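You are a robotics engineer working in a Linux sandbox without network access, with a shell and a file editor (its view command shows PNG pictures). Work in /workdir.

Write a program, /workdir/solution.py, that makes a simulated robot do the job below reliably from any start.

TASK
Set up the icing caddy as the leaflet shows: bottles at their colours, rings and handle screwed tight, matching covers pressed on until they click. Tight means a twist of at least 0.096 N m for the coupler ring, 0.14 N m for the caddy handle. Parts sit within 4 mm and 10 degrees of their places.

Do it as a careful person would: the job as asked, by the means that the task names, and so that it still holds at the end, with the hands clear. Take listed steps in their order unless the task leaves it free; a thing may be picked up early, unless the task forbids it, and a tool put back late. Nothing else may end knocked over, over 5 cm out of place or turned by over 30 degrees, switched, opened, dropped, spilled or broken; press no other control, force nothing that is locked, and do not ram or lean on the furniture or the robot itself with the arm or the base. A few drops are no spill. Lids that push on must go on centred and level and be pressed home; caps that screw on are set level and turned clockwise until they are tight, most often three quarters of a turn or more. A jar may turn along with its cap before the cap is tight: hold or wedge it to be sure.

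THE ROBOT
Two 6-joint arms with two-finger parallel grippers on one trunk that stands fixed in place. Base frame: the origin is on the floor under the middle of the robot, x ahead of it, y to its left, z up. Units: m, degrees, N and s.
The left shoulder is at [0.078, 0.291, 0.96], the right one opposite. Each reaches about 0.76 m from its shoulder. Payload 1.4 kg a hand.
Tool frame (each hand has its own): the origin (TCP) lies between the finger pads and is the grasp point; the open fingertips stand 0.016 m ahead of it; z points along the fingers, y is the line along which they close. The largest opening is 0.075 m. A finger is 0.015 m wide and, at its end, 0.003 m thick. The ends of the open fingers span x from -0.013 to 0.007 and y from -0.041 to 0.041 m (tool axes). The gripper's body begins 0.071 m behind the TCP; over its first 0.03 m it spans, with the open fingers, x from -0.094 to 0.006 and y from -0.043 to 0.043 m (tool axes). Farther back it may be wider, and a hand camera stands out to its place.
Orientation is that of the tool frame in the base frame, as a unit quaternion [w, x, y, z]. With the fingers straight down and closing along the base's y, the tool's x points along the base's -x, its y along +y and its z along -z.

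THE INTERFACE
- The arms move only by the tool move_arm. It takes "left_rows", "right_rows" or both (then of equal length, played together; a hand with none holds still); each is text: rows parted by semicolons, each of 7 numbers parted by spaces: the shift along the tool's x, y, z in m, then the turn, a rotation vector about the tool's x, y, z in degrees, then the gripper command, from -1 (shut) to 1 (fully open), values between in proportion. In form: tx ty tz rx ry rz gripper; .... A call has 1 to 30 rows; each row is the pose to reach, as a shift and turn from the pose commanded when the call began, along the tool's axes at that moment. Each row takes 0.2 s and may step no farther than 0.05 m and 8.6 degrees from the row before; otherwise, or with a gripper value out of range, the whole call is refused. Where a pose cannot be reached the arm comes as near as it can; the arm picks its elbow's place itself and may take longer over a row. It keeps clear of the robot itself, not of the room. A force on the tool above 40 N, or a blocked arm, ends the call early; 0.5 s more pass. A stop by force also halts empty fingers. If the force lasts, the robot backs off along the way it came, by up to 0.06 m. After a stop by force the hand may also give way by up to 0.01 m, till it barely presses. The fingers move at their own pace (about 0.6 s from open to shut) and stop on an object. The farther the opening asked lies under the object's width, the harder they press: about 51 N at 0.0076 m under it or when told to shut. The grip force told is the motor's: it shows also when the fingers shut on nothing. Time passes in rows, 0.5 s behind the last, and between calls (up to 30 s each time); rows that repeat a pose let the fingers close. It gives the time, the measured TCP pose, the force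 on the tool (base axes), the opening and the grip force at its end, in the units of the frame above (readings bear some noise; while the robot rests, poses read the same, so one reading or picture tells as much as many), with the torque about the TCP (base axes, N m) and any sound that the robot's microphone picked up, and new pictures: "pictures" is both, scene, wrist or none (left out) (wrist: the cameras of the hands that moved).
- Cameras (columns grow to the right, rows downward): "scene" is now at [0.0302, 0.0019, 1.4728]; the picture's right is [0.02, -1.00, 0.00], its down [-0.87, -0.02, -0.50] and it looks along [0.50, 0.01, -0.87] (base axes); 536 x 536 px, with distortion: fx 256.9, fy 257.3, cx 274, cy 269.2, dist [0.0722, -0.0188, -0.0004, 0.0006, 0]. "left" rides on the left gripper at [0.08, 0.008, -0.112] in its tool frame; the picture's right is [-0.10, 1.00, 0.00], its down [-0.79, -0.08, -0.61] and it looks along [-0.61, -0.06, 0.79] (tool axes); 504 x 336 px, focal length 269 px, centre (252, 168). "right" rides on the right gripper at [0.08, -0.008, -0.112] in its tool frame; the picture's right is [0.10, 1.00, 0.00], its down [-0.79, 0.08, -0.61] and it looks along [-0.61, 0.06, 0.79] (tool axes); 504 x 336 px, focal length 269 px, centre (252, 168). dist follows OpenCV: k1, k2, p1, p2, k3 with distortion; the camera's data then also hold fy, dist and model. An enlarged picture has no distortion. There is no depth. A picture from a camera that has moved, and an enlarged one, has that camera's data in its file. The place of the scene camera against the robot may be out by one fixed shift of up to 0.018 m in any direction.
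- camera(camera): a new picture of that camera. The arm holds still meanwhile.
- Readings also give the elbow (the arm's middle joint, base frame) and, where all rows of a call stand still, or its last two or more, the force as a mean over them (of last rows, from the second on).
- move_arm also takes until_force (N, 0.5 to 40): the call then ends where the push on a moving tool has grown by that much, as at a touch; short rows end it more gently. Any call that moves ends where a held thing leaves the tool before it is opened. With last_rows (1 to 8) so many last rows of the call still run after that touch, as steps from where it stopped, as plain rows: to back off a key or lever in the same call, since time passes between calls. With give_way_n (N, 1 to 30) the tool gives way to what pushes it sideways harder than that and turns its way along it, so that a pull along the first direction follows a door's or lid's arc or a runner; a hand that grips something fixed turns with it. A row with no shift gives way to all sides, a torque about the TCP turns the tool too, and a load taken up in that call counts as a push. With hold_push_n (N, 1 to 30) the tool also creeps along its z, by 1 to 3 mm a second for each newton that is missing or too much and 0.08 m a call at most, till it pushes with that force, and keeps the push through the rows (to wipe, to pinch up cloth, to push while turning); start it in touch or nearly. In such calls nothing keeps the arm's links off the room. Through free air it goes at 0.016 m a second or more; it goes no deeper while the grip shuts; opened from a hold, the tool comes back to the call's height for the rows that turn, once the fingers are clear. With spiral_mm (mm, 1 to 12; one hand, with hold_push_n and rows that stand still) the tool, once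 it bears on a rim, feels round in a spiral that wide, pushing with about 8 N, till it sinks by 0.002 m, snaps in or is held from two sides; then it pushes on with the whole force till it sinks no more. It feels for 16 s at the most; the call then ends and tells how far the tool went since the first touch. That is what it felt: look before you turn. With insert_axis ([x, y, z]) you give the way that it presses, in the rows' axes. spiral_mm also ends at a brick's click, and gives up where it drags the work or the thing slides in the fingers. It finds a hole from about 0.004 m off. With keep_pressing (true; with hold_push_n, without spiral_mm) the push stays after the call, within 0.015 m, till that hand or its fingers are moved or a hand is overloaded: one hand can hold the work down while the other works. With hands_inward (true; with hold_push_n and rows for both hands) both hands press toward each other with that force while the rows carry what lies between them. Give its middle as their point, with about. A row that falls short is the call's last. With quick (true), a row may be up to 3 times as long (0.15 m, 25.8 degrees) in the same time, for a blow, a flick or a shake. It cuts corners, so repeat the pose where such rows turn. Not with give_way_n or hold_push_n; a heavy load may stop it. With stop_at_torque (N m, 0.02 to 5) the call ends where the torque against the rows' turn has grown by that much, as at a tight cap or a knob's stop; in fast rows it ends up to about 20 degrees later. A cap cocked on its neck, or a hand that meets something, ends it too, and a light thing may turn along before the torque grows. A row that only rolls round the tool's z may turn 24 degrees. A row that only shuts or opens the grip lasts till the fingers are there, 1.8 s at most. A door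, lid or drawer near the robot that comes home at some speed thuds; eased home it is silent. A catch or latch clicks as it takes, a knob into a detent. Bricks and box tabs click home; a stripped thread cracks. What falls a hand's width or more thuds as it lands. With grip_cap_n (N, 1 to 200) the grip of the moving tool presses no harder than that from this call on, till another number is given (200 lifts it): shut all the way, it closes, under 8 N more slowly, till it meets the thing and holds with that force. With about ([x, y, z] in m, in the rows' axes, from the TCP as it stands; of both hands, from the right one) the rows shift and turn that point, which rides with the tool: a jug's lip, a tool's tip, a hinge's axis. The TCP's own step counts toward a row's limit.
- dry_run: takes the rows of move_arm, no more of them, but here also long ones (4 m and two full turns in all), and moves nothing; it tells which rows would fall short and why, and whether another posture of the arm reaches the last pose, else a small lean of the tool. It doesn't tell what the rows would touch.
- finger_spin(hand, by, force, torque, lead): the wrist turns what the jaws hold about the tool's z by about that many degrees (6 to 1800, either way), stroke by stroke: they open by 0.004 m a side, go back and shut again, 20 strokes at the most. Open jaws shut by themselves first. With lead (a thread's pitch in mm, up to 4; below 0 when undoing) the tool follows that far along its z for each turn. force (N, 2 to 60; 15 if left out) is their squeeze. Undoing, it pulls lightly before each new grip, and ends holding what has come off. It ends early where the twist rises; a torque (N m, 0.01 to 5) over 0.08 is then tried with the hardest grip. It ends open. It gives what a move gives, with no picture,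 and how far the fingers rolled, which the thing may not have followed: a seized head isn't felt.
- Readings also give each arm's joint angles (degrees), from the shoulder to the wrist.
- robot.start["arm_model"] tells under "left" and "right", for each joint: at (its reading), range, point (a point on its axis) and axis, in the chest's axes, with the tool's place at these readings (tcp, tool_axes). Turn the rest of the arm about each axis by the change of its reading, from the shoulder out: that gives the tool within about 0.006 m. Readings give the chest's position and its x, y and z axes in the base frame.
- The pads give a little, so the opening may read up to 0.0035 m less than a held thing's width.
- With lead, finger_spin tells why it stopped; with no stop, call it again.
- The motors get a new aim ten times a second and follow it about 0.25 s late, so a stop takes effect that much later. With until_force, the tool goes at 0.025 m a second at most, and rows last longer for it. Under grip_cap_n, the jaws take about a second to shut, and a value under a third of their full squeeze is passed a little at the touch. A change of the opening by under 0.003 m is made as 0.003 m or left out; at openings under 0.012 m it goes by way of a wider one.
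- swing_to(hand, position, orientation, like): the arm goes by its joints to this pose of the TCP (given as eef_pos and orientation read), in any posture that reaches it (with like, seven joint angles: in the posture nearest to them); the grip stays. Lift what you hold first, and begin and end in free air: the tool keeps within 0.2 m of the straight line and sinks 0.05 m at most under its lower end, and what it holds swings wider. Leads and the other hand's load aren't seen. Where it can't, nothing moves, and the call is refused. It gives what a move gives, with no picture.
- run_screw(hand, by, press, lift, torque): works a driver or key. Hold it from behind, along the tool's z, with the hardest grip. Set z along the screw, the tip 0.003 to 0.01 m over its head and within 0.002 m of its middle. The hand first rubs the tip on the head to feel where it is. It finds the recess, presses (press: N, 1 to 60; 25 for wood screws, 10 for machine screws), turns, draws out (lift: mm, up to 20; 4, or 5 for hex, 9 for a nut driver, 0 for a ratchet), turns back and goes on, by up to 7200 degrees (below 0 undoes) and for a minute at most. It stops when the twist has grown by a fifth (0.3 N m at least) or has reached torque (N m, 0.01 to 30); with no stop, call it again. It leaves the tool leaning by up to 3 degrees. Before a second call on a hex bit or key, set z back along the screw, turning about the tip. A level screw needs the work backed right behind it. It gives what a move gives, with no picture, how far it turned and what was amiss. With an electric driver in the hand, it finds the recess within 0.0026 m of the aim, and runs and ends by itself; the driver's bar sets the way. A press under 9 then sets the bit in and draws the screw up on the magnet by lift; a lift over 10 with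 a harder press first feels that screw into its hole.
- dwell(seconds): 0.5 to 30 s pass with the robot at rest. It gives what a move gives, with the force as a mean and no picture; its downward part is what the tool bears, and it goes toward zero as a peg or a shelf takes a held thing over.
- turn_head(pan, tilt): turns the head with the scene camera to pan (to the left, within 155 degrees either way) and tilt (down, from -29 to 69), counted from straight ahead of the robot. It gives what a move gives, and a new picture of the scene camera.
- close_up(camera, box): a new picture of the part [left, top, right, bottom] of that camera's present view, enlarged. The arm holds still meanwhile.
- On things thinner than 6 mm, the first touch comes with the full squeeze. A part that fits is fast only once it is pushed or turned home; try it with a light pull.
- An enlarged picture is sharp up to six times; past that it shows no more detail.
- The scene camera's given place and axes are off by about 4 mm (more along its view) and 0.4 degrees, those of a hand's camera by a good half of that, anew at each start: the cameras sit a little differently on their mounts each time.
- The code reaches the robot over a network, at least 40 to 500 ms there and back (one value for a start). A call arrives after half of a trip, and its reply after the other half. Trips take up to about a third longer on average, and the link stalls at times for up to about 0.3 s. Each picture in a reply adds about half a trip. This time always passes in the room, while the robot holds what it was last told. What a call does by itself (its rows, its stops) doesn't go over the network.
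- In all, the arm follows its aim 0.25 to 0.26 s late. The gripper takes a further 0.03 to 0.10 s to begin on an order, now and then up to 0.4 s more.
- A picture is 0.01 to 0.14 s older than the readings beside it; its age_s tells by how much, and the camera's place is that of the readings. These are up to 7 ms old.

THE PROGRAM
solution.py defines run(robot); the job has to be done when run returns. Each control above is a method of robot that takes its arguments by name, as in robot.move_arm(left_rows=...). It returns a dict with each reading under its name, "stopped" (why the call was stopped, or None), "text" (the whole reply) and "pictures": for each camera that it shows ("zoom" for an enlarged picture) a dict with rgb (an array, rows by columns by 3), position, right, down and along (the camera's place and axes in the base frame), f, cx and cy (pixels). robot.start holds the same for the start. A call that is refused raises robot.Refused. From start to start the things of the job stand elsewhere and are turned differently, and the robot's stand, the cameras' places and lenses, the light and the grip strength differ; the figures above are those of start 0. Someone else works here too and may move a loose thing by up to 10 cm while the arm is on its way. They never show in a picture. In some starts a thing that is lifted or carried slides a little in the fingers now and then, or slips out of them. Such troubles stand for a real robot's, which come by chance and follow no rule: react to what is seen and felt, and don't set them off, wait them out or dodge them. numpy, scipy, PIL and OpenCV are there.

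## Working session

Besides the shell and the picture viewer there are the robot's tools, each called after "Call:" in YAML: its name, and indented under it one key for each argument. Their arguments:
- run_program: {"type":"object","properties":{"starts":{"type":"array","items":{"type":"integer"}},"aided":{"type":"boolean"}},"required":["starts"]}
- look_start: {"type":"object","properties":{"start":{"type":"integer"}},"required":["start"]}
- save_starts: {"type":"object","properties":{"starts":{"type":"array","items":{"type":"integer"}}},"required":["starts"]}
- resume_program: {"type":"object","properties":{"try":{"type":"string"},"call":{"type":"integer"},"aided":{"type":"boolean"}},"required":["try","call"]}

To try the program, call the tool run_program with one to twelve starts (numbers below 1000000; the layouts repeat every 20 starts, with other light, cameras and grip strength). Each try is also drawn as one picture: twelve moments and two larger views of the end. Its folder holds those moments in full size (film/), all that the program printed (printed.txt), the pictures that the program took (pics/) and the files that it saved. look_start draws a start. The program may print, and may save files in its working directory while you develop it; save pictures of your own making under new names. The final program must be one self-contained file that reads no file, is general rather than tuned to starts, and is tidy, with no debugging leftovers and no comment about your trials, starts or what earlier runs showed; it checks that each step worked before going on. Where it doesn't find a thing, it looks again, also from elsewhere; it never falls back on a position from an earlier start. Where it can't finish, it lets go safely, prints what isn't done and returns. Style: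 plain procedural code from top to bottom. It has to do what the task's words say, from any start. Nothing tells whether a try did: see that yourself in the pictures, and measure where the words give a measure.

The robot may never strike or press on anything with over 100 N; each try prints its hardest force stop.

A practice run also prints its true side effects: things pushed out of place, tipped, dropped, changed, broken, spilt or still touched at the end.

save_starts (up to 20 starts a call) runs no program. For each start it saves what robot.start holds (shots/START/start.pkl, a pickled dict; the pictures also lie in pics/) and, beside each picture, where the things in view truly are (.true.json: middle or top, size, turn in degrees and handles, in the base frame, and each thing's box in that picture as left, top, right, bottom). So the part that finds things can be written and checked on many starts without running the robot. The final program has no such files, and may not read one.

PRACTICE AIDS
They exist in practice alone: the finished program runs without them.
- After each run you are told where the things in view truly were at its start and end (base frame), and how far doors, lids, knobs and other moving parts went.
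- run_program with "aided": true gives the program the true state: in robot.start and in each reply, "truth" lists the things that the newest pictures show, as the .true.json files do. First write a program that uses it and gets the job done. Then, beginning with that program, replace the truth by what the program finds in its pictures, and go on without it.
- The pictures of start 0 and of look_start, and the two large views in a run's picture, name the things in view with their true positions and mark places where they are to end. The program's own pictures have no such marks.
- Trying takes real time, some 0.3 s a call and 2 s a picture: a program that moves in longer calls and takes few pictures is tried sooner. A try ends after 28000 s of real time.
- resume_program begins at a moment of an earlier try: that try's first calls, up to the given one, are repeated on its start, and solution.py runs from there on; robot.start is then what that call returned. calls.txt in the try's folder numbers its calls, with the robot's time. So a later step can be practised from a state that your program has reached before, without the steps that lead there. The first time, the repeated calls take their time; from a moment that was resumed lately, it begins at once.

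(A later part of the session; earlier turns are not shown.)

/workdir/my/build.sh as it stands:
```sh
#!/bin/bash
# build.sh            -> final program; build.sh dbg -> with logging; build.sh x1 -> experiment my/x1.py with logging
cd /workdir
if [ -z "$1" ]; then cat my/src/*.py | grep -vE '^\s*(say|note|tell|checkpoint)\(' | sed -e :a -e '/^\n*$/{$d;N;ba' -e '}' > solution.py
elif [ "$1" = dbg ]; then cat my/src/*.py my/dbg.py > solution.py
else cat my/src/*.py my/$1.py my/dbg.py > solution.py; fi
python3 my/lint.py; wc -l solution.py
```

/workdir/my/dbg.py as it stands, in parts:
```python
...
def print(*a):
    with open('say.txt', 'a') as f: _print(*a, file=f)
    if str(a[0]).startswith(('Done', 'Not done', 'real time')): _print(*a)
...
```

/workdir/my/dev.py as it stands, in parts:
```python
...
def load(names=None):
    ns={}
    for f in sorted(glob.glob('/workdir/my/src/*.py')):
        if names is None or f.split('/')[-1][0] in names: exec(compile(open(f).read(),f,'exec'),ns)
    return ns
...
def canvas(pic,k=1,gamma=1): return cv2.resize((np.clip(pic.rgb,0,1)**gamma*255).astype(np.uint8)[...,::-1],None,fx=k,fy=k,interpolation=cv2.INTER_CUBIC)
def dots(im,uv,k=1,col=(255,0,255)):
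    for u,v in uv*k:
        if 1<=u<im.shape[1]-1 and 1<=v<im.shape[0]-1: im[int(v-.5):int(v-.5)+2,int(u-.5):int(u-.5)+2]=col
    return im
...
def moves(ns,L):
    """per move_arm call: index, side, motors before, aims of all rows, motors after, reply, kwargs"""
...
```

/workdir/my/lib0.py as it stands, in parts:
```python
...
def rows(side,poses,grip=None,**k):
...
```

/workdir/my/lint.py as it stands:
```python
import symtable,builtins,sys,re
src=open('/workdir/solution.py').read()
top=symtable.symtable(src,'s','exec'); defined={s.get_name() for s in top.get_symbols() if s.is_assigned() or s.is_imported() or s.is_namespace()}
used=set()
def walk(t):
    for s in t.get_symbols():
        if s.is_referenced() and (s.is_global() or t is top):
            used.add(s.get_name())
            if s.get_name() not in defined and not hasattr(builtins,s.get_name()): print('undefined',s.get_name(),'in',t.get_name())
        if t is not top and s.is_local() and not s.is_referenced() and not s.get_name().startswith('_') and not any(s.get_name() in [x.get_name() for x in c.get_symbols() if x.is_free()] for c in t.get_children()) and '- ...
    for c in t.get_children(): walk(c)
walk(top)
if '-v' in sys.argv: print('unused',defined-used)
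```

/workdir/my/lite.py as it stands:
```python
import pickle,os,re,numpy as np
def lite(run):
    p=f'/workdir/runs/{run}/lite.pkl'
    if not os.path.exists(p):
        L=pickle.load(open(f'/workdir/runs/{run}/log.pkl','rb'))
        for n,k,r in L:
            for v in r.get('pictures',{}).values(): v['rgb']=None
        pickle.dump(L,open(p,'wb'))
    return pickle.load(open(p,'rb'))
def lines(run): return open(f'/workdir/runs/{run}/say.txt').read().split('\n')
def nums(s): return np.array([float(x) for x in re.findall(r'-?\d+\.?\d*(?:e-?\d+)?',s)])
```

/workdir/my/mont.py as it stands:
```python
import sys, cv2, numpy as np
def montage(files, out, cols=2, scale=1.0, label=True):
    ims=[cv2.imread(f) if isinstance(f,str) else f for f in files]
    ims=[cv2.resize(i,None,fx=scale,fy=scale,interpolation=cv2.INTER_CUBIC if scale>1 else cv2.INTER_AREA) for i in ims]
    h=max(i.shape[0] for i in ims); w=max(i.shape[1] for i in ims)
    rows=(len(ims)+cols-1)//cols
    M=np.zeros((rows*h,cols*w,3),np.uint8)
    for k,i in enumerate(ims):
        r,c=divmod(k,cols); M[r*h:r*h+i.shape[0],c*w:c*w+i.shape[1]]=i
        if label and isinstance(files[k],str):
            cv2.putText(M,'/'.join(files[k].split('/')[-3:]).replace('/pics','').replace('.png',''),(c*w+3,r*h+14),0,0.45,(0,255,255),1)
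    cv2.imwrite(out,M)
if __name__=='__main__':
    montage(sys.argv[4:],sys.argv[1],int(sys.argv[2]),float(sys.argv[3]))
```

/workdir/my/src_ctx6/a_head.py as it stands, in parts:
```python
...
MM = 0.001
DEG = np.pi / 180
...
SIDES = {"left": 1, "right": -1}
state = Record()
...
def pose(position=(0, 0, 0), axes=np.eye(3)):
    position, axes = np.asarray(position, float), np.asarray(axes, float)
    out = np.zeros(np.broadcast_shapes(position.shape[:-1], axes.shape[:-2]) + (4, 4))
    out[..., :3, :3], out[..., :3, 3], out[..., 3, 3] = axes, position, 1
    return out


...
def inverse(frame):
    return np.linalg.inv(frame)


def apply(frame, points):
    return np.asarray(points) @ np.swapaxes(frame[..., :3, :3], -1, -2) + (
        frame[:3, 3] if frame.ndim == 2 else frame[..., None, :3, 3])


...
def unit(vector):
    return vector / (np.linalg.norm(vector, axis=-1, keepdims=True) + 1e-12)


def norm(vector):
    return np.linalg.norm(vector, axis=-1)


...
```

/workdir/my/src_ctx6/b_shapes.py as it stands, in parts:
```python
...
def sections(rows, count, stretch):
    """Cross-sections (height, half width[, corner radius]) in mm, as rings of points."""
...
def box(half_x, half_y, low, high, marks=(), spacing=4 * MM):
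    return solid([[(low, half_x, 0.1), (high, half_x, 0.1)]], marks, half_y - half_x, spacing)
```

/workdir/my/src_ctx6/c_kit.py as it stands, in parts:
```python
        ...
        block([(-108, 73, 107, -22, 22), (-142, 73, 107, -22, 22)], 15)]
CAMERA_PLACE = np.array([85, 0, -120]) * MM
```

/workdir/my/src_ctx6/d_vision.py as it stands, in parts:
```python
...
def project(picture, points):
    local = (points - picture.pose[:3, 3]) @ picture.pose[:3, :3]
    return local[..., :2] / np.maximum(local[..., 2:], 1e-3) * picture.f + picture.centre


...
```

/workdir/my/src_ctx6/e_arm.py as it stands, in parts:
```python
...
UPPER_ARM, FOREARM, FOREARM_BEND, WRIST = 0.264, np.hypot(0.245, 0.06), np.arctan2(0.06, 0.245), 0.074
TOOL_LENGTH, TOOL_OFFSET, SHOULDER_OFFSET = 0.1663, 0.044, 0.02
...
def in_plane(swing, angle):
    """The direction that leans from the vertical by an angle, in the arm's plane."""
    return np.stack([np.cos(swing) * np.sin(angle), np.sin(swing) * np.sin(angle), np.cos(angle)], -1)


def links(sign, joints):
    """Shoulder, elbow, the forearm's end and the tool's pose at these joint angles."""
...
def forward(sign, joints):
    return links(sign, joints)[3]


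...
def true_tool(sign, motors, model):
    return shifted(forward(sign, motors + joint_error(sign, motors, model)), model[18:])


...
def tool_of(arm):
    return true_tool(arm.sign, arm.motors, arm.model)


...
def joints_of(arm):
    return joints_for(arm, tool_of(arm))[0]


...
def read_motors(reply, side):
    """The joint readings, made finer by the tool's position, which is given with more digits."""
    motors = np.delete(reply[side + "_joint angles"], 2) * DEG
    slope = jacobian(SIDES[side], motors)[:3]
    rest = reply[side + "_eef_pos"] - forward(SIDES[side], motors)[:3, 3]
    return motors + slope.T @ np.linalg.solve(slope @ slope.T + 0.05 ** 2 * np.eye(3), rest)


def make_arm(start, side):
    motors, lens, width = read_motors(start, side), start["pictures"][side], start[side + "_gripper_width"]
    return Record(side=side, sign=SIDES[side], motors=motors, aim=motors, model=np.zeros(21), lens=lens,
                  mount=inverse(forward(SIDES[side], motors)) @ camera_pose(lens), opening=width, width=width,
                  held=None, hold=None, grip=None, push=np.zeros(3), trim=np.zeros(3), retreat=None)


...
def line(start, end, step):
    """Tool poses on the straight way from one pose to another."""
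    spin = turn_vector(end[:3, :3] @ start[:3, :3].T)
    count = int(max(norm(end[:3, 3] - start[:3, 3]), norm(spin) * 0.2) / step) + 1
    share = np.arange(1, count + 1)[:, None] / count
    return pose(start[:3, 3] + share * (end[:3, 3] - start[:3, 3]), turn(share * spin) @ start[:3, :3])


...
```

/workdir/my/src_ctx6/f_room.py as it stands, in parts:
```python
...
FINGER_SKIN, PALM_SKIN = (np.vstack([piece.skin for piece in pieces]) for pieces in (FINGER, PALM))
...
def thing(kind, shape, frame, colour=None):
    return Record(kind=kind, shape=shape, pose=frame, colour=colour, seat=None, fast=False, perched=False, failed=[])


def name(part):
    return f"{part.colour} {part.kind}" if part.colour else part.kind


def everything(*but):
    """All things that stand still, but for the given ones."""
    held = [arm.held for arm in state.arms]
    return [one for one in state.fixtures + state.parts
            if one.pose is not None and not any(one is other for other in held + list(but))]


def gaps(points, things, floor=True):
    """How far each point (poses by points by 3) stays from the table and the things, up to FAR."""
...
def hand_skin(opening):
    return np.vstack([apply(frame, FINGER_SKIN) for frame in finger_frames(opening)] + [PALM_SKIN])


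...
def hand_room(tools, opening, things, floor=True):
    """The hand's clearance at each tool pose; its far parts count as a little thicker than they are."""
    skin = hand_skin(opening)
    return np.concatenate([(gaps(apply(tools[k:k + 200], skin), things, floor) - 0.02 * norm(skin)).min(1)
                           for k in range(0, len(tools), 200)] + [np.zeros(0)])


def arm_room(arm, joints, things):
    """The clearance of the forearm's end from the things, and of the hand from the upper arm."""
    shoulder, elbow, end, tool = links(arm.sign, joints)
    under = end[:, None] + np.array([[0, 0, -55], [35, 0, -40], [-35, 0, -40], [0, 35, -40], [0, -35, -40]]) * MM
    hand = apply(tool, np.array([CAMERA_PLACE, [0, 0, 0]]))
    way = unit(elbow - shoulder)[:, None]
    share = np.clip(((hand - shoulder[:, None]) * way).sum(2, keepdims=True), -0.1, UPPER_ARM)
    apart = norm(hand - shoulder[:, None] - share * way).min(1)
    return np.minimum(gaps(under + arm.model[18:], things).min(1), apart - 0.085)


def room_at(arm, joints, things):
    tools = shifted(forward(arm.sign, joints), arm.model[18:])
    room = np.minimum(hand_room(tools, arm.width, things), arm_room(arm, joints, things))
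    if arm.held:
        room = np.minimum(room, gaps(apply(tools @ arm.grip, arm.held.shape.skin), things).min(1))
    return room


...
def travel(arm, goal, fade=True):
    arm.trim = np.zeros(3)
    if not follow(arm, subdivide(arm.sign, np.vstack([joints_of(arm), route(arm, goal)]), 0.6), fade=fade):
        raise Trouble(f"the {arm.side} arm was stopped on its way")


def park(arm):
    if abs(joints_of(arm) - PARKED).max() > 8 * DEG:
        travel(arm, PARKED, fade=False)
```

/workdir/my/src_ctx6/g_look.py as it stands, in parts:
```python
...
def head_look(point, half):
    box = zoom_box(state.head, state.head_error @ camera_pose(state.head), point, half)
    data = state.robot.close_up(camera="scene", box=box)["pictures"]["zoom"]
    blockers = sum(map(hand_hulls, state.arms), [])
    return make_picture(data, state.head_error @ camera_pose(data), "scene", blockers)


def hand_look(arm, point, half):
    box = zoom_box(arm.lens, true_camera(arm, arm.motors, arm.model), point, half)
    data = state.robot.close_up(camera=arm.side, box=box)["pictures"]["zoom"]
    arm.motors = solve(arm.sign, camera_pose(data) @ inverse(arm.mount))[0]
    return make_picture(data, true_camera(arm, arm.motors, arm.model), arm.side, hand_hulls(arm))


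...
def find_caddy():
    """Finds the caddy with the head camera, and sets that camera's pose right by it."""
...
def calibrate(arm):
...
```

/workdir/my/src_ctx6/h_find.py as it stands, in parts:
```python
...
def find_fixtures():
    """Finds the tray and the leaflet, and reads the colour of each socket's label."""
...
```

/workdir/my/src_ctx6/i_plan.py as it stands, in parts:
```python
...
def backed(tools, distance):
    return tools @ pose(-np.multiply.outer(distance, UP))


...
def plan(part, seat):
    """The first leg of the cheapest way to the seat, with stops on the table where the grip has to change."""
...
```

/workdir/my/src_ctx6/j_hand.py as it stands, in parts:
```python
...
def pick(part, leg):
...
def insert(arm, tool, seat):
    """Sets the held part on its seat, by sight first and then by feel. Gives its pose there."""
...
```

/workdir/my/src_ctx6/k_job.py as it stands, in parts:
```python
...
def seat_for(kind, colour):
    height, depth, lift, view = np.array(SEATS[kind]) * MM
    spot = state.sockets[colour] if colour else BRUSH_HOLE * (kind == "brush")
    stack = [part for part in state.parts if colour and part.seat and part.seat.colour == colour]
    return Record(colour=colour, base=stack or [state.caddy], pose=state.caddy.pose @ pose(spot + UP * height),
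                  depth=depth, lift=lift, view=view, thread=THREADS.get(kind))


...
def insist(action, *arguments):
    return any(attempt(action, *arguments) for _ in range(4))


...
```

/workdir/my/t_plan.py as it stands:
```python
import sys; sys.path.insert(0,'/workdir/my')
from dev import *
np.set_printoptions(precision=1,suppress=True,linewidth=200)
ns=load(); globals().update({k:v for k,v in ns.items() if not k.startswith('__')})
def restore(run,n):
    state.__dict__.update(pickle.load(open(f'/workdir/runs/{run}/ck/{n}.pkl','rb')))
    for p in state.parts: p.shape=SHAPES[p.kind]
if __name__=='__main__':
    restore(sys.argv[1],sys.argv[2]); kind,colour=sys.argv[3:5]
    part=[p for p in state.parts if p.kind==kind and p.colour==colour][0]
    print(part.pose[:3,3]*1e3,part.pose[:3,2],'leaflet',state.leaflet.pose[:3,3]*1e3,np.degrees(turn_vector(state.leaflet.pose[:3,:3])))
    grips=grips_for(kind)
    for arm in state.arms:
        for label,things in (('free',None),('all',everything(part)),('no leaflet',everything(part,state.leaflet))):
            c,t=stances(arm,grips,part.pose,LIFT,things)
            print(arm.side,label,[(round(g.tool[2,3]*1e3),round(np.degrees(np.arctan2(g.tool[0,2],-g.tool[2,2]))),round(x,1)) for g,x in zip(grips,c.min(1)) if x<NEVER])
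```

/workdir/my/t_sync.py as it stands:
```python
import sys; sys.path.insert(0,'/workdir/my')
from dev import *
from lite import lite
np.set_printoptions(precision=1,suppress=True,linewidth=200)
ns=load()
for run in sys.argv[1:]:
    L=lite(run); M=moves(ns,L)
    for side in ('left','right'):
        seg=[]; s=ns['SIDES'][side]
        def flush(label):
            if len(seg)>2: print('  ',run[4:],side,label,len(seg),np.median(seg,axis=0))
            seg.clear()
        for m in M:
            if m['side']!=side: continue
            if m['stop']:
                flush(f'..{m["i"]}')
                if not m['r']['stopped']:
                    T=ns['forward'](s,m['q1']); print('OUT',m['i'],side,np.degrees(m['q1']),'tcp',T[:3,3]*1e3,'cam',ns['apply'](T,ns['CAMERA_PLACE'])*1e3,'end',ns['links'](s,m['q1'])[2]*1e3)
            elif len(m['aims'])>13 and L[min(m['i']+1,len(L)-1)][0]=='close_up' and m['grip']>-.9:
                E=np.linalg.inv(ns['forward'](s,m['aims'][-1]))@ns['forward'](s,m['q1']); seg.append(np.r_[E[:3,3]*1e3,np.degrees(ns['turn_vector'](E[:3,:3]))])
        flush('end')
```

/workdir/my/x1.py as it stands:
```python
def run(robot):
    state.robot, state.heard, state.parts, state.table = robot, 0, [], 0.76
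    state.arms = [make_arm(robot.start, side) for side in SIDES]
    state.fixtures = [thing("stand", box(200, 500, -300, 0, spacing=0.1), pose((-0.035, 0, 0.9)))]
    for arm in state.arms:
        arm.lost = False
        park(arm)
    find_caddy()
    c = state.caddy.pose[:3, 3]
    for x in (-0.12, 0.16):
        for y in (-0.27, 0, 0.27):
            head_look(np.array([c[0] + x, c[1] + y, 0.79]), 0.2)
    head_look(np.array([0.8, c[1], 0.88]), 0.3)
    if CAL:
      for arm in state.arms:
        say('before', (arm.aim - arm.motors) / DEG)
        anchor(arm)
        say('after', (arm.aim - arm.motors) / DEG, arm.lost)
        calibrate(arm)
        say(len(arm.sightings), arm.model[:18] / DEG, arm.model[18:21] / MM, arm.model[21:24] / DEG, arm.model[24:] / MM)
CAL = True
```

View /workdir/runs/027_start14/film.png

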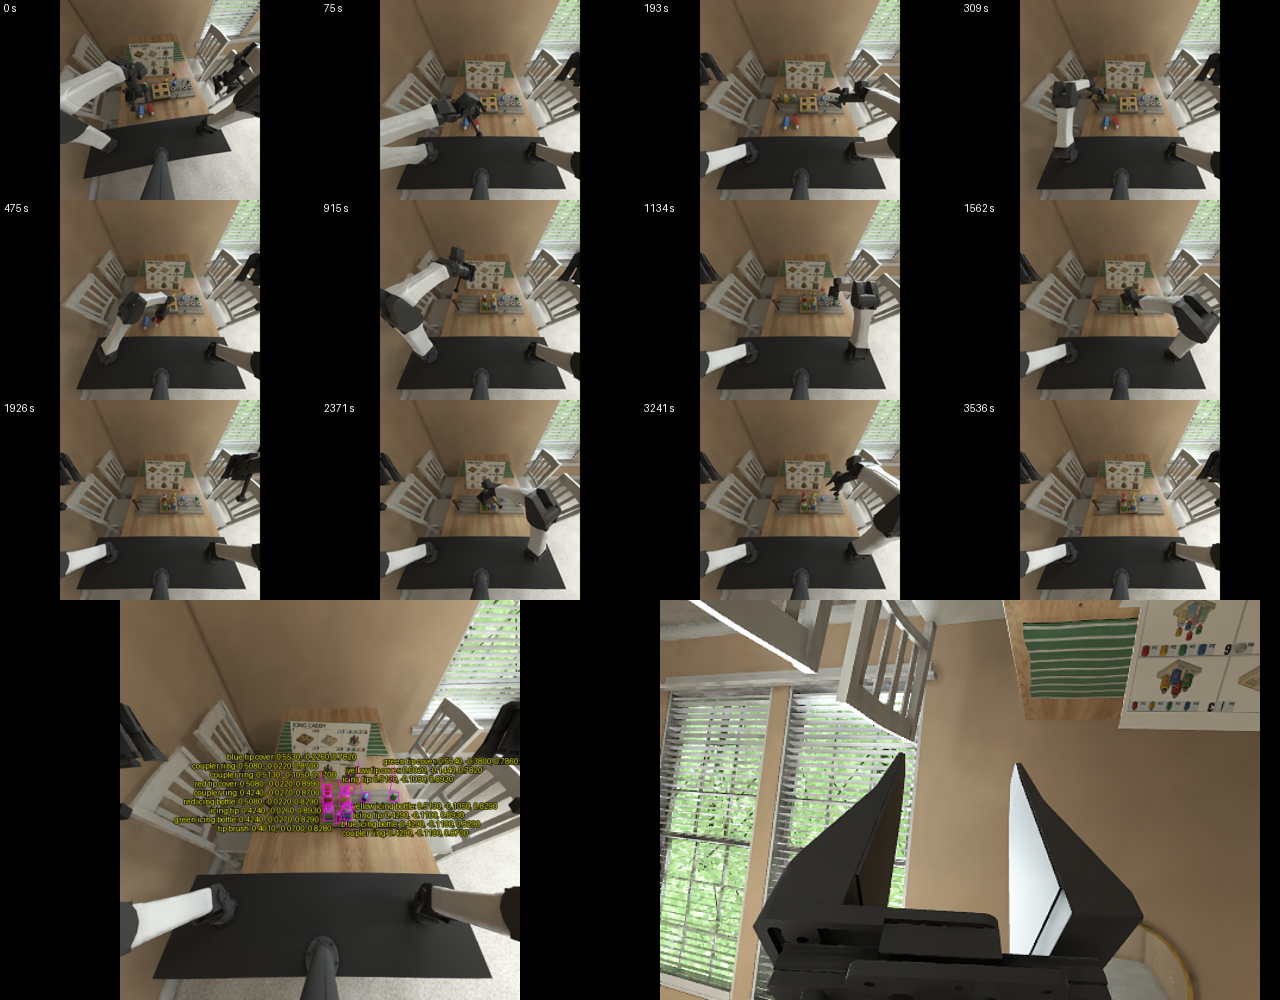

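```bash
cd /workdir && cat > my/x21.py <<'E'

def experiment(robot):
    state.robot, state.clicks, state.slipped, state.table = robot, 0, None, 0.76
    state.parts, state.misses, state.white = [], [], {}
    state.arms = [make_arm(robot.start, side) for side in SIDES]
    state.fixtures = [thing("stand", box(215, 500, -300, 0, spacing=0.1), pose((-0.035, 0, 0.91)))]
    insist(park_both); find_caddy(); find_fixtures()
    left, right = state.arms
    calibrate(left); calibrate(right)
    state.head = robot.turn_head(pan=-20, tilt=45)["pictures"]["scene"]
    out = []
    def shots(views):
        wrist = apply(tool_of(right), [-TOOL_OFFSET, 0, -TOOL_LENGTH])
        pics = [head_look(wrist, 0.2)]
        for q in views:
            travel(left, q); pics.append(hand_look(left, wrist, 0.2))
        for p in pics: out.append((p.rgb, p.pose, p.f, p.centre, joints_of(right), right.model[18:].copy()))
    def side_views(target):
        low, high = np.array([[-40, -20, 45, -80, 5, -110], [40, 60, 135, 80, 175, 110]]) * DEG
        joints = np.random.default_rng(1).uniform(low, high, (200000, 6))
        tools = forward(1, joints); cameras = tools @ left.mount
        x, y, z = apply(inverse(cameras), target[None])[:, 0].T
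        ok = (abs(x / z) < 0.15) & (abs(y / z + 0.25) < 0.1) & (abs(z - 0.42) < 0.06) & (tools[:, 2, 3] > 0.95) & (tools[:, 0, 3] > .25) & (tools[:, 0, 3] < .62) & (cameras[:, 0, 3] > .25)& (cameras[:, 2, 3] > .95)
        joints, cameras = joints[ok], cameras[ok]
        return [joints[norm(unit(cameras[:, :3, 3] - target) - unit(np.array(d))).argmin()] for d in ([0, 1, 0], [0.3, 1, -0.5])]
    for q in ([0, 15, 70, 35, 90, 0], [0, 15, 70, 35, 130, -90], [0, 15, 70, 75, 50, 90], [35, 15, 70, -20, 90, 0]):
        park(left)
        travel(right, np.array(q) * DEG)
        shots(side_views(apply(tool_of(right), [-TOOL_OFFSET, 0, -TOOL_LENGTH])) if q[0] == 0 else [])
    pickle.dump(out, open('out.pkl', 'wb'))
E
my/build.sh x21
```

```text
1828 solution.py
```

Call:
run_program:
  starts: [0]
  aided: true

```text
start 0: the program ran to its end; ended at 327 s after 108 calls; force stops 0; side effects: none; picture: runs/029_start0/film.png
truly, at the start (base frame, m): red icing bottle middle [0.289, 0.105, 0.774], turned -170.0 degrees; icing tip middle [0.4, -0.177, 0.785], turned 156.0 degrees; yellow icing bottle middle [0.53, 0.21, 0.821], turned -90.0 degrees; icing tip middle [0.638, -0.114, 0.773], turned 88.0 degrees; green icing bottle middle [0.53, 0.13, 0.821], turned -90.0 degrees; icing tip middle [0.321, -0.237, 0.773], turned 104.0 degrees; blue icing bottle middle [0.335, 0.194, 0.809], turned 139.0 degrees; icing tip middle [0.32, -0.324, 0.773], turned 49.0 degrees; coupler ring middle [0.485, -0.15, 0.774], turned -90.0 degrees; red tip cover middle [0.602, -0.302, 0.781], turned 0.0 degrees; coupler ring middle [0.494, -0.2, 0.774], turned 175.0 degrees; yellow tip cover middle [0.586, -0.16, 0.781], turned 103.0 degrees; coupler ring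 middle [0.485, -0.27, 0.774], turned -90.0 degrees; green tip cover middle [0.555, -0.33, 0.786], turned -90.0 degrees; coupler ring middle [0.485, -0.33, 0.774], turned -90.0 degrees; blue tip cover middle [0.687, -0.223, 0.769], turned 177.0 degrees
truly, at the end (base frame, m): red icing bottle middle [0.289, 0.105, 0.774], turned -170.0 degrees; icing tip middle [0.4, -0.177, 0.785], turned 156.0 degrees; yellow icing bottle middle [0.53, 0.21, 0.821], turned -90.0 degrees; icing tip middle [0.638, -0.114, 0.773], turned 88.0 degrees; green icing bottle middle [0.53, 0.13, 0.821], turned -90.0 degrees; icing tip middle [0.321, -0.237, 0.773], turned 104.0 degrees; blue icing bottle middle [0.335, 0.194, 0.809], turned 139.0 degrees; icing tip middle [0.32, -0.324, 0.773], turned 49.0 degrees; tip brush middle [0.53, 0.28, 0.82], turned -90.0 degrees; coupler ring middle [0.485, -0.15, 0.774], turned -90.0 degrees; red tip cover middle [0.602, -0.302, 0.781], turned 0.0 degrees; coupler ring middle [0.494, -0.2, 0.774], turned 175.0 degrees; yellow tip cover middle [0.586, -0.16, 0.781], turned 103.0 degrees; coupler ring middle [0.485, -0.27, 0.774], turned -90.0 degrees; green tip cover middle [0.555, -0.33, 0.786], turned -90.0 degrees; coupler ring middle [0.485, -0.33, 0.774], turned -90.0 degrees
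real time 295 robot 281 calls 109 sim 326.5
```

```bash
cd /workdir
cat > my/t_wrist.py <<'E'
import sys; sys.path.insert(0,'/workdir/my')
from dev import *
ns=load(); globals().update({k:v for k,v in ns.items() if not k.startswith('__')})
out=pickle.load(open('runs/029_start0/out.pkl','rb')); files=[]
for i,(rgb,P,f,c,q,shift) in enumerate(out):
    pic=Record(rgb=rgb,pose=P,f=f,centre=c); k=1.5
    im=canvas(pic,k,0.55)
    s,e,end,T=links(-1,q); w=apply(T,[-TOOL_OFFSET,0,-TOOL_LENGTH])
    ahead=unit(w-end); back=in_plane(q[0],q[1]+q[2]+q[3]+np.pi/2)
    def ln(a,b,col): cv2.line(im,*[tuple(int(v) for v in project(pic,p+shift)*k) for p in (a,b)],col,1)
    ln(e,end,(0,255,255)); ln(end,w,(0,255,0)); ln(w-.1*back,w+.1*back,(0,0,255)); ln(w,w+TOOL_LENGTH*T[:3,2],(255,255,0))
    for t in np.arange(-.1,.101,.02): ln(w+t*back-.004*ahead,w+t*back+.004*ahead,(0,0,255))
    dots(im,project(pic,apply(T,PALM_SKIN)+shift),k)
    if 'wrist_skin' in ns: dots(im,project(pic,wrist_skin(-1,q[None])[0]+shift),k,(0,255,0))
    cv2.imwrite(f'tmp/w{i}.png',im)
E
python3 my/t_wrist.py; python3 my/mont.py tmp/m.png 2 1.0 tmp/w1.png tmp/w4.png tmp/w7.png tmp/w2.png
```

```text
(no output)
```

View /workdir/tmp/m.png

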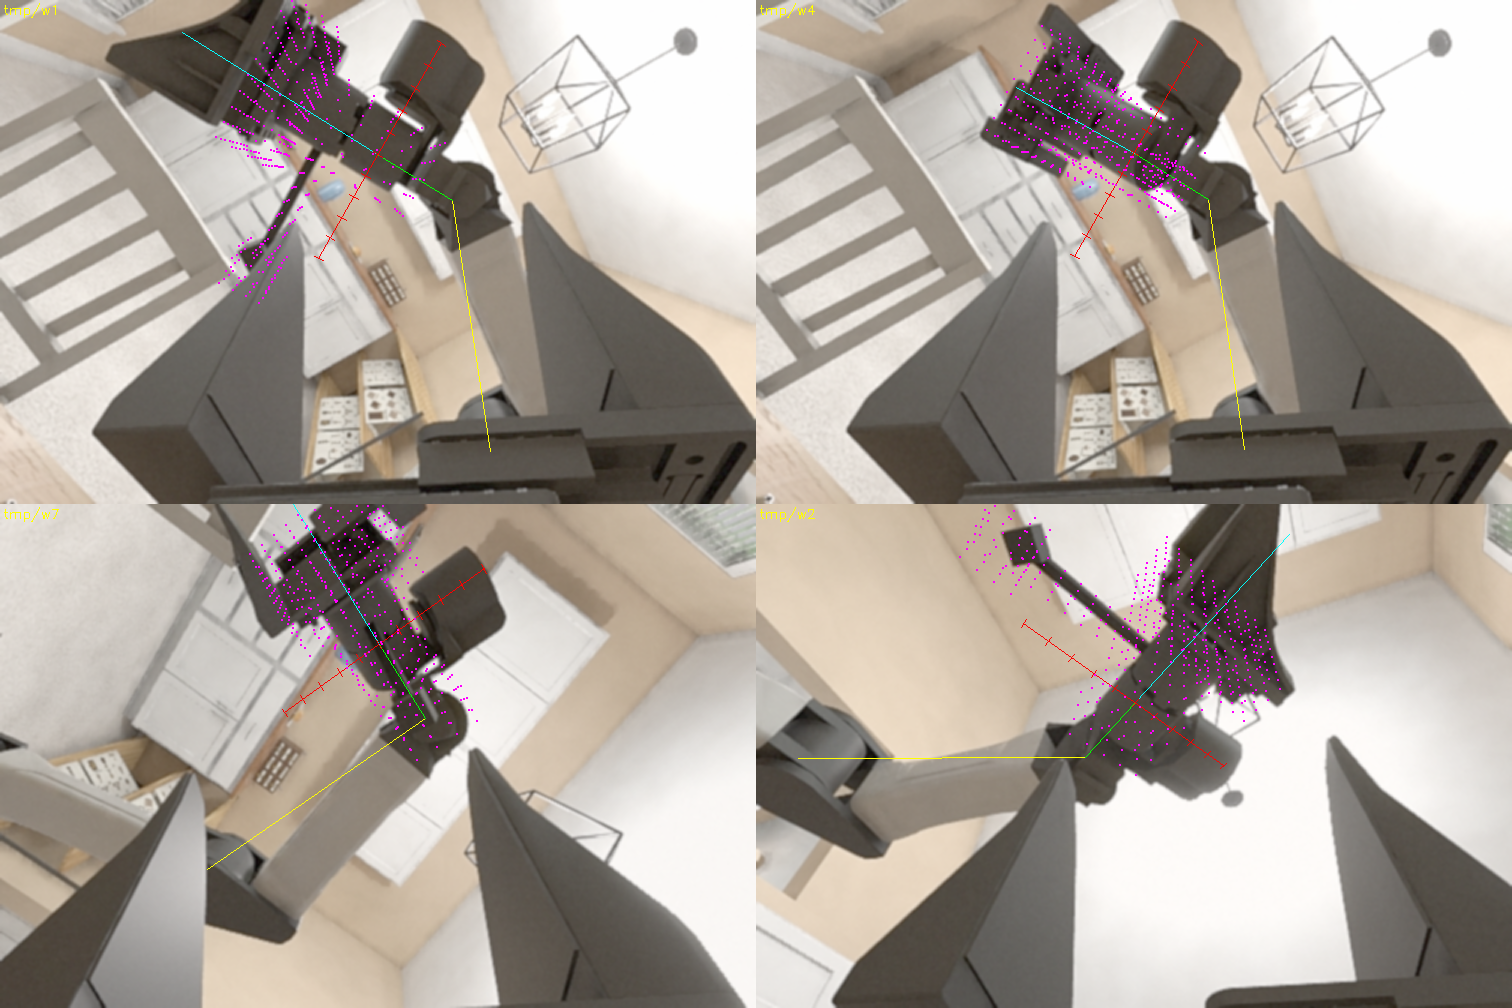

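```bash
cd /workdir && python3 - <<'E'
import re
p='my/src/c_kit.py'; s=open(p).read()
s=s.replace('''CAMERA_PLACE = np.array([85, 0, -120]) * MM
''','''CAMERA_PLACE = np.array([85, 0, -120]) * MM
# The motor that stands out from the wrist, and the forearm's end, round the wrist's middle.
WRIST_SKIN = np.vstack([sections([(height, 37) for height in (35, 56, 78, 100)], 12, 0).reshape(-1, 3), [0, 0, 0.1],
                        sections([(-36, 22), (0, 40)], 8, 0).reshape(-1, 3) - [0.074, 0, 0]])
''')
open(p,'w').write(s)
p='my/src/f_room.py'; s=open(p).read()
old=s[s.index('def arm_room'):s.index('def room_at')]
new='''def wrist_skin(sign, joints):
    swing, bend = -sign * joints[:, 0], joints[:, 1:4].sum(1)
    ahead, out = in_plane(swing, bend), in_plane(swing, bend - np.pi / 2)
    middle = links(sign, joints)[2] + WRIST * ahead
    return apply(pose(middle, np.stack([ahead, np.cross(out, ahead), out], -1)), WRIST_SKIN)


def arm_room(arm, joints, things):
    """The clearance of the wrist from the things, and of the hand from the upper arm and the robot's body."""
    shoulder, elbow, end, tool = links(arm.sign, joints - arm.model[:6])
    hand = apply(tool, np.array([CAMERA_PLACE, [0, 0, 0], [-TOOL_OFFSET, 0, -TOOL_LENGTH]]))
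    way = unit(elbow - shoulder)[:, None]
    share = np.clip(((hand - shoulder[:, None]) * way).sum(2, keepdims=True), -0.1, UPPER_ARM)
    from_arm = norm(hand - shoulder[:, None] - share * way)[:, :2].min(1) - 0.085
    x, y, z = np.concatenate([hand, end[:, None]], 1).T
    from_body = np.maximum(x - 0.205, np.minimum(arm.sign * y - 0.2, z - 0.935)).min(0)
    from_things = gaps(wrist_skin(arm.sign, joints) + arm.model[18:], things).min(1) - 8 * MM
    return np.min([from_arm, from_body, from_things], axis=0)


'''
s=s.replace(old,new); open(p,'w').write(s)
E
python3 my/t_wrist.py; python3 my/mont.py tmp/m.png 3 0.66 tmp/w1.png tmp/w7.png tmp/w2.png tmp/w0.png tmp/w3.png tmp/w9.png
cat > my/t_hit.py <<'E'
import sys; sys.path.insert(0,'/workdir/my')
from t_plan import *
from lite import lite
run=sys.argv[1]; restore(run,sys.argv[2]); L=lite(run)
for i in map(int,sys.argv[3:]):
    n,k,r=L[i]; arm=state.arms['right_rows' in k]; arm.motors=read_motors(r,arm.side); arm.width=r[arm.side+'_gripper_width']; q=joints_of(arm)[None]
    for one in everything():
        a=gaps(wrist_skin(arm.sign,q)+arm.model[18:],[one],False).min(); h=hand_room(tool_of(arm)[None],arm.width,[one],False)[0]
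        if min(a,h)<0.012: print(i,name(one),one.seat and one.seat.colour,'wrist',round(a*1e3,1),'hand',round(h*1e3,1))
E
python3 my/t_hit.py 027_start14 1279 1294 1296 1297
```

```text
1294 red bottle red wrist 30.0 hand -3.3
1294 red cover red wrist 30.0 hand -13.8
1294 tip red wrist 30.0 hand -8.7
1294 ring red wrist 30.0 hand -2.9
1296 red bottle red wrist 30.0 hand -7.0
1296 yellow bottle yellow wrist 30.0 hand 6.3
1296 red cover red wrist 30.0 hand -12.2
1296 tip red wrist 30.0 hand -5.8
1296 tip yellow wrist 30.0 hand 2.1
1296 ring yellow wrist 30.0 hand 1.8
1296 ring red wrist 30.0 hand -9.3
1297 red bottle red wrist 30.0 hand -6.5
1297 yellow bottle yellow wrist 30.0 hand 2.9
1297 red cover red wrist 30.0 hand -14.0
1297 tip red wrist 30.0 hand -4.3
1297 tip yellow wrist 30.0 hand -0.8
1297 ring yellow wrist 30.0 hand -1.6
1297 ring red wrist 30.0 hand -10.9
```

View /workdir/tmp/m.png

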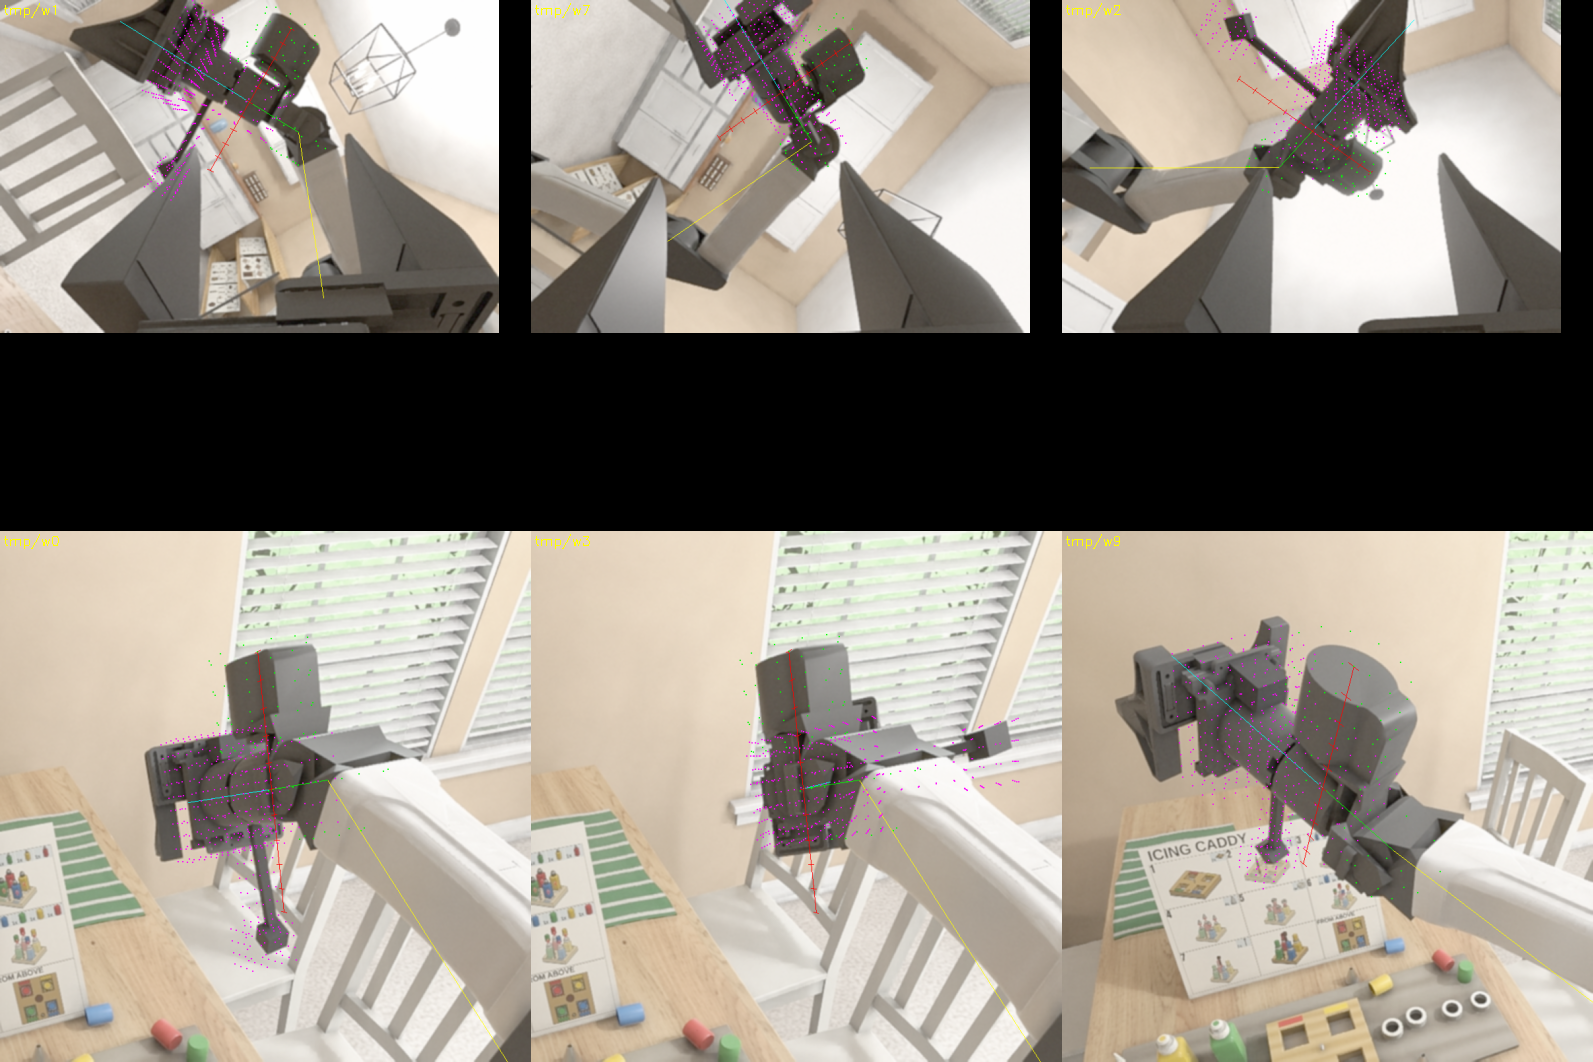

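```bash
cd /workdir && cat > tmp/t1.py <<'E'
import sys; sys.path.insert(0,'/workdir/my')
from t_plan import *
from lite import lite
run='027_start14'; restore(run,1279); L=lite(run); arm=state.arms[1]
M={m['i']:m for m in moves(ns,L[:1298])}
arm.width=.05
part=[p for p in state.parts if name(p)=='yellow cover'][0]
for i in (1294,1296):
    T=true_tool(-1,M[i]['aims'],arm.model)
    print(i,hand_room(T,.05,everything(part))*1e3); print(T[-1,:3,3]*1e3,T[-1,:3,2],T[-1,:3,0])
print(np.degrees(arm.model[:12]),arm.model[18:]*1e3)
print([(name(p),p.pose[:3,3]*1e3) for p in state.parts if p.kind=='cover'])
E
python3 tmp/t1.py; python3 my/t_sync.py 027_start14 | grep right
```

```text
1294 [ 25.6  25.6  25.6  25.6  25.6  25.6  25.6  25.6  24.7   8.1  -3.8  -9.8  -8.9  -9.6 -15.4 -17.9 -19.4 -19.7 -18.5 -20.4 -18.3 -21.3 -17.9 -21.3 -18.2 -20.9 -18.5 -20.6 -20. ]
[ 562.6 -111.8  831.1] [ 0.5 -0.4 -0.8] [ 0.3 -0.7  0.6]
1296 [-18.2 -17.3 -12.4 -12.9 -13.  -12.5 -11.2 -14.6 -12.8 -10.5 -15.  -13.1 -18.  -15.  -19.8 -20.6 -18.6 -19.7 -21.4]
[ 583.3 -126.6  835.7] [ 0.5 -0.4 -0.7] [ 0.3 -0.7  0.6]
[ 0.3 -0.6  0.5  2.2  1.1  3.1 -0.  -0.9  1.  -1.1  0.9 -2.3] [-0.6  7.   7.7]
[('red cover', array([507.1, -21.3, 891.5])), ('yellow cover', array([ 605. , -153.7,  792.7])), ('green cover', array([ 545.4, -373.1,  777.3])), ('blue cover', array([ 525.9, -210.1,  792.7]))]
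   start14 right ..1021 59 [ 0.6  0.1  0.1 -0.   0.   0. ]
   start14 right ..1481 39 [ 0.6 -1.6  0.3  0.4 -0.3  0.1]
```

```bash
cd /workdir && cat >> tmp/t1.py <<'E'
ns['say']=print
leg=plan(part,seat_for('cover','yellow'))
print(leg.pick[:3,3]*1e3,leg.pick[:3,2],leg.pick[:3,0],leg.grip.back)
T=backed(leg.pick,np.linspace(0,leg.grip.back,5))
for w in (.042,.05): print(hand_room(T,w,everything(part))*1e3)
T=true_tool(-1,M[1294]['aims'][-1:],arm.model)
sk=hand_skin(.05); g=gaps(apply(T,sk),everything(part))[0]; print(sk[g<0]*1e3)
E
python3 tmp/t1.py | tail -n +6
```

```text
[('red cover', array([507.1, -21.3, 891.5])), ('yellow cover', array([ 605. , -153.7,  792.7])), ('green cover', array([ 545.4, -373.1,  777.3])), ('blue cover', array([ 525.9, -210.1,  792.7]))]
PLAN yellow cover right 50 7.0 1 [ 31.  63.  69.  29. 127. -95.] [ 24.  18. 111.   0.  97.   6.]
[ 587.5 -130.3  795.3] [ 0.5 -0.4 -0.8] [ 0.3 -0.7  0.6] 0.047345457433791954
[-22.5 -20.4 -22.  -19.6 -17.7]
[-22.5 -19.9 -22.  -18.6 -20. ]
[[  -6.    25.    16. ]
 [ -33.    25.   -15. ]
 [ -27.3   25.   -15. ]
 [  -6.    28.    16. ]
 [ -10.5   28.5   10.8]
 [ -28.5   30.5   -9.8]
 [ -33.    31.   -15. ]
 [  -4.1   28.    16. ]
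 [ -23.4   30.5   -9.8]
 [ -27.3   31.   -15. ]
 [ -21.6   31.   -15. ]
 [ -15.9   31.   -15. ]
 [ -10.1   31.   -15. ]
 [ -33.    25.   -15. ]
 [ -27.3   25.   -15. ]
 [ -37.9   25.   -26. ]
 [ -30.4   25.   -26. ]
 [ -22.9   25.   -26. ]
 [ -30.    25.   -37. ]
 [ -15.4   25.   -26. ]
 [ -20.7   25.   -37. ]
 [ -26.    25.   -48. ]
 [  -8.    25.   -26. ]
 [ -11.5   25.   -37. ]
 [ -15.    25.   -48. ]
 [  -2.2   25.   -37. ]
 [  -4.    25.   -48. ]
 [   7.    25.   -37. ]
 [   7.    25.   -48. ]
 [ -33.    28.   -15. ]
 [ -45.3   30.   -26. ]
 [ -27.3   28.   -15. ]
 [ -21.6   28.   -15. ]
 [ -26.    34.   -48. ]
 [ -15.    34.   -48. ]
 [  -4.    34.   -48. ]
 [   7.    32.   -37. ]
 [   7.    34.   -48. ]
 [ -33.    31.   -15. ]
 [ -45.3   35.   -26. ]
 [ -27.3   31.   -15. ]
 [ -37.9   35.   -26. ]
 [ -21.6   31.   -15. ]
 [ -30.4   35.   -26. ]
 [ -39.2   39.   -37. ]
 [ -15.9   31.   -15. ]
 [ -22.9   35.   -26. ]
 [ -30.    39.   -37. ]
 [ -37.    43.   -48. ]
 [ -10.1   31.   -15. ]
 [ -15.4   35.   -26. ]
 [ -20.7   39.   -37. ]
 [ -26.    43.   -48. ]
 [  -8.    35.   -26. ]
 [ -11.5   39.   -37. ]
 [ -15.    43.   -48. ]
 [  -0.5   35.   -26. ]
 [  -2.2   39.   -37. ]
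 [  -4.    43.   -48. ]
 [   7.    39.   -37. ]
 [   7.    43.   -48. ]
 [ -98.    25.   -58. ]
 [ -21.9   25.   -48. ]
 [ -12.2   25.   -48. ]
 [ -19.2   25.   -58. ]
 [  -2.6   25.   -48. ]
 [  -6.1   25.   -58. ]
 [   7.    25.   -48. ]
 [   7.    25.   -58. ]
 [ -98.    37.   -58. ]
 [ -31.5   34.   -48. ]
 [ -21.9   34.   -48. ]
 [ -32.4   37.   -58. ]
 [ -12.2   34.   -48. ]
 [ -19.2   37.   -58. ]
 [  -2.6   34.   -48. ]
 [  -6.1   37.   -58. ]
 [   7.    34.   -48. ]
 [   7.    37.   -58. ]
 [ -98.    49.   -58. ]
 [ -41.1   43.   -48. ]
 [ -31.5   43.   -48. ]
 [ -21.9   43.   -48. ]
 [ -12.2   43.   -48. ]
 [ -19.2   49.   -58. ]
 [  -2.6   43.   -48. ]
 [  -6.1   49.   -58. ]
 [   7.    43.   -48. ]
 [ -98.    25.   -58. ]
 [ -14.    25.   -58. ]
 [   7.    25.   -58. ]
 [   7.    25.   -80. ]
 [ -98.    39.   -58. ]
 [ -14.    39.   -58. ]
 [   7.    39.   -58. ]
 [   7.    39.   -80. ]
 [ -98.    53.   -58. ]
 [ -98.   -25.   -58. ]
 [ -84.9  -25.   -58. ]
 [ -98.   -25.   -58. ]
 [ -77.   -25.   -58. ]
 [ -77.   -25.   -80. ]
 [ -56.   -25.   -80. ]
 [ -63.   -35.2 -100. ]
 [ -51.3  -35.2 -100. ]
 [ -98.   -23.5  -65. ]
 [ -86.3  -23.5  -65. ]
 [ -74.7  -23.5  -65. ]
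 [ -63.   -23.5  -65. ]
 [ -63.   -23.5 -100. ]
 [ -51.3  -23.5 -100. ]
 [ -39.7  -23.5 -100. ]
 [ -98.   -11.8  -65. ]
 [ -98.   -11.8  -76.7]
 [ -86.3  -11.8  -65. ]
 [ -86.3  -11.8 -100. ]
 [ -74.7  -11.8  -65. ]
 [ -74.7  -11.8 -100. ]
 [ -63.   -11.8  -65. ]
 [ -63.   -11.8 -100. ]
 [ -51.3  -11.8 -100. ]
 [ -39.7  -11.8 -100. ]
 [ -98.     0.   -65. ]
 [ -98.     0.   -76.7]
 [ -86.3    0.   -65. ]
 [ -74.7    0.   -65. ]
 [ -63.     0.   -65. ]
 [ -98.    11.8  -65. ]
 [ -86.3   11.8  -65. ]
 [ -74.7   11.8  -65. ]
 [   7.    11.8  -65. ]
 [ -16.3   23.5  -65. ]
 [  -4.7   23.5  -65. ]
 [   7.    23.5  -65. ]
 [   7.    23.5  -76.7]
 [ -28.    35.2  -65. ]
 [ -16.3   35.2  -65. ]
 [  -4.7   35.2  -65. ]
 [   7.    35.2  -65. ]
 [   7.    35.2  -76.7]
 [ -98.    47.   -65. ]
 [ -98.    47.  -100. ]
 [  -4.7   47.   -65. ]
 [ -60.   -31.  -100. ]
 [ -44.   -31.  -100. ]
 [ -44.   -31.  -121. ]
 [ -28.   -31.  -121. ]
 [ -28.   -31.  -142. ]
 [ -76.   -10.3 -100. ]
 [ -60.   -10.3 -100. ]
 [ -44.   -10.3 -100. ]
 [ -76.    31.  -142. ]]
```

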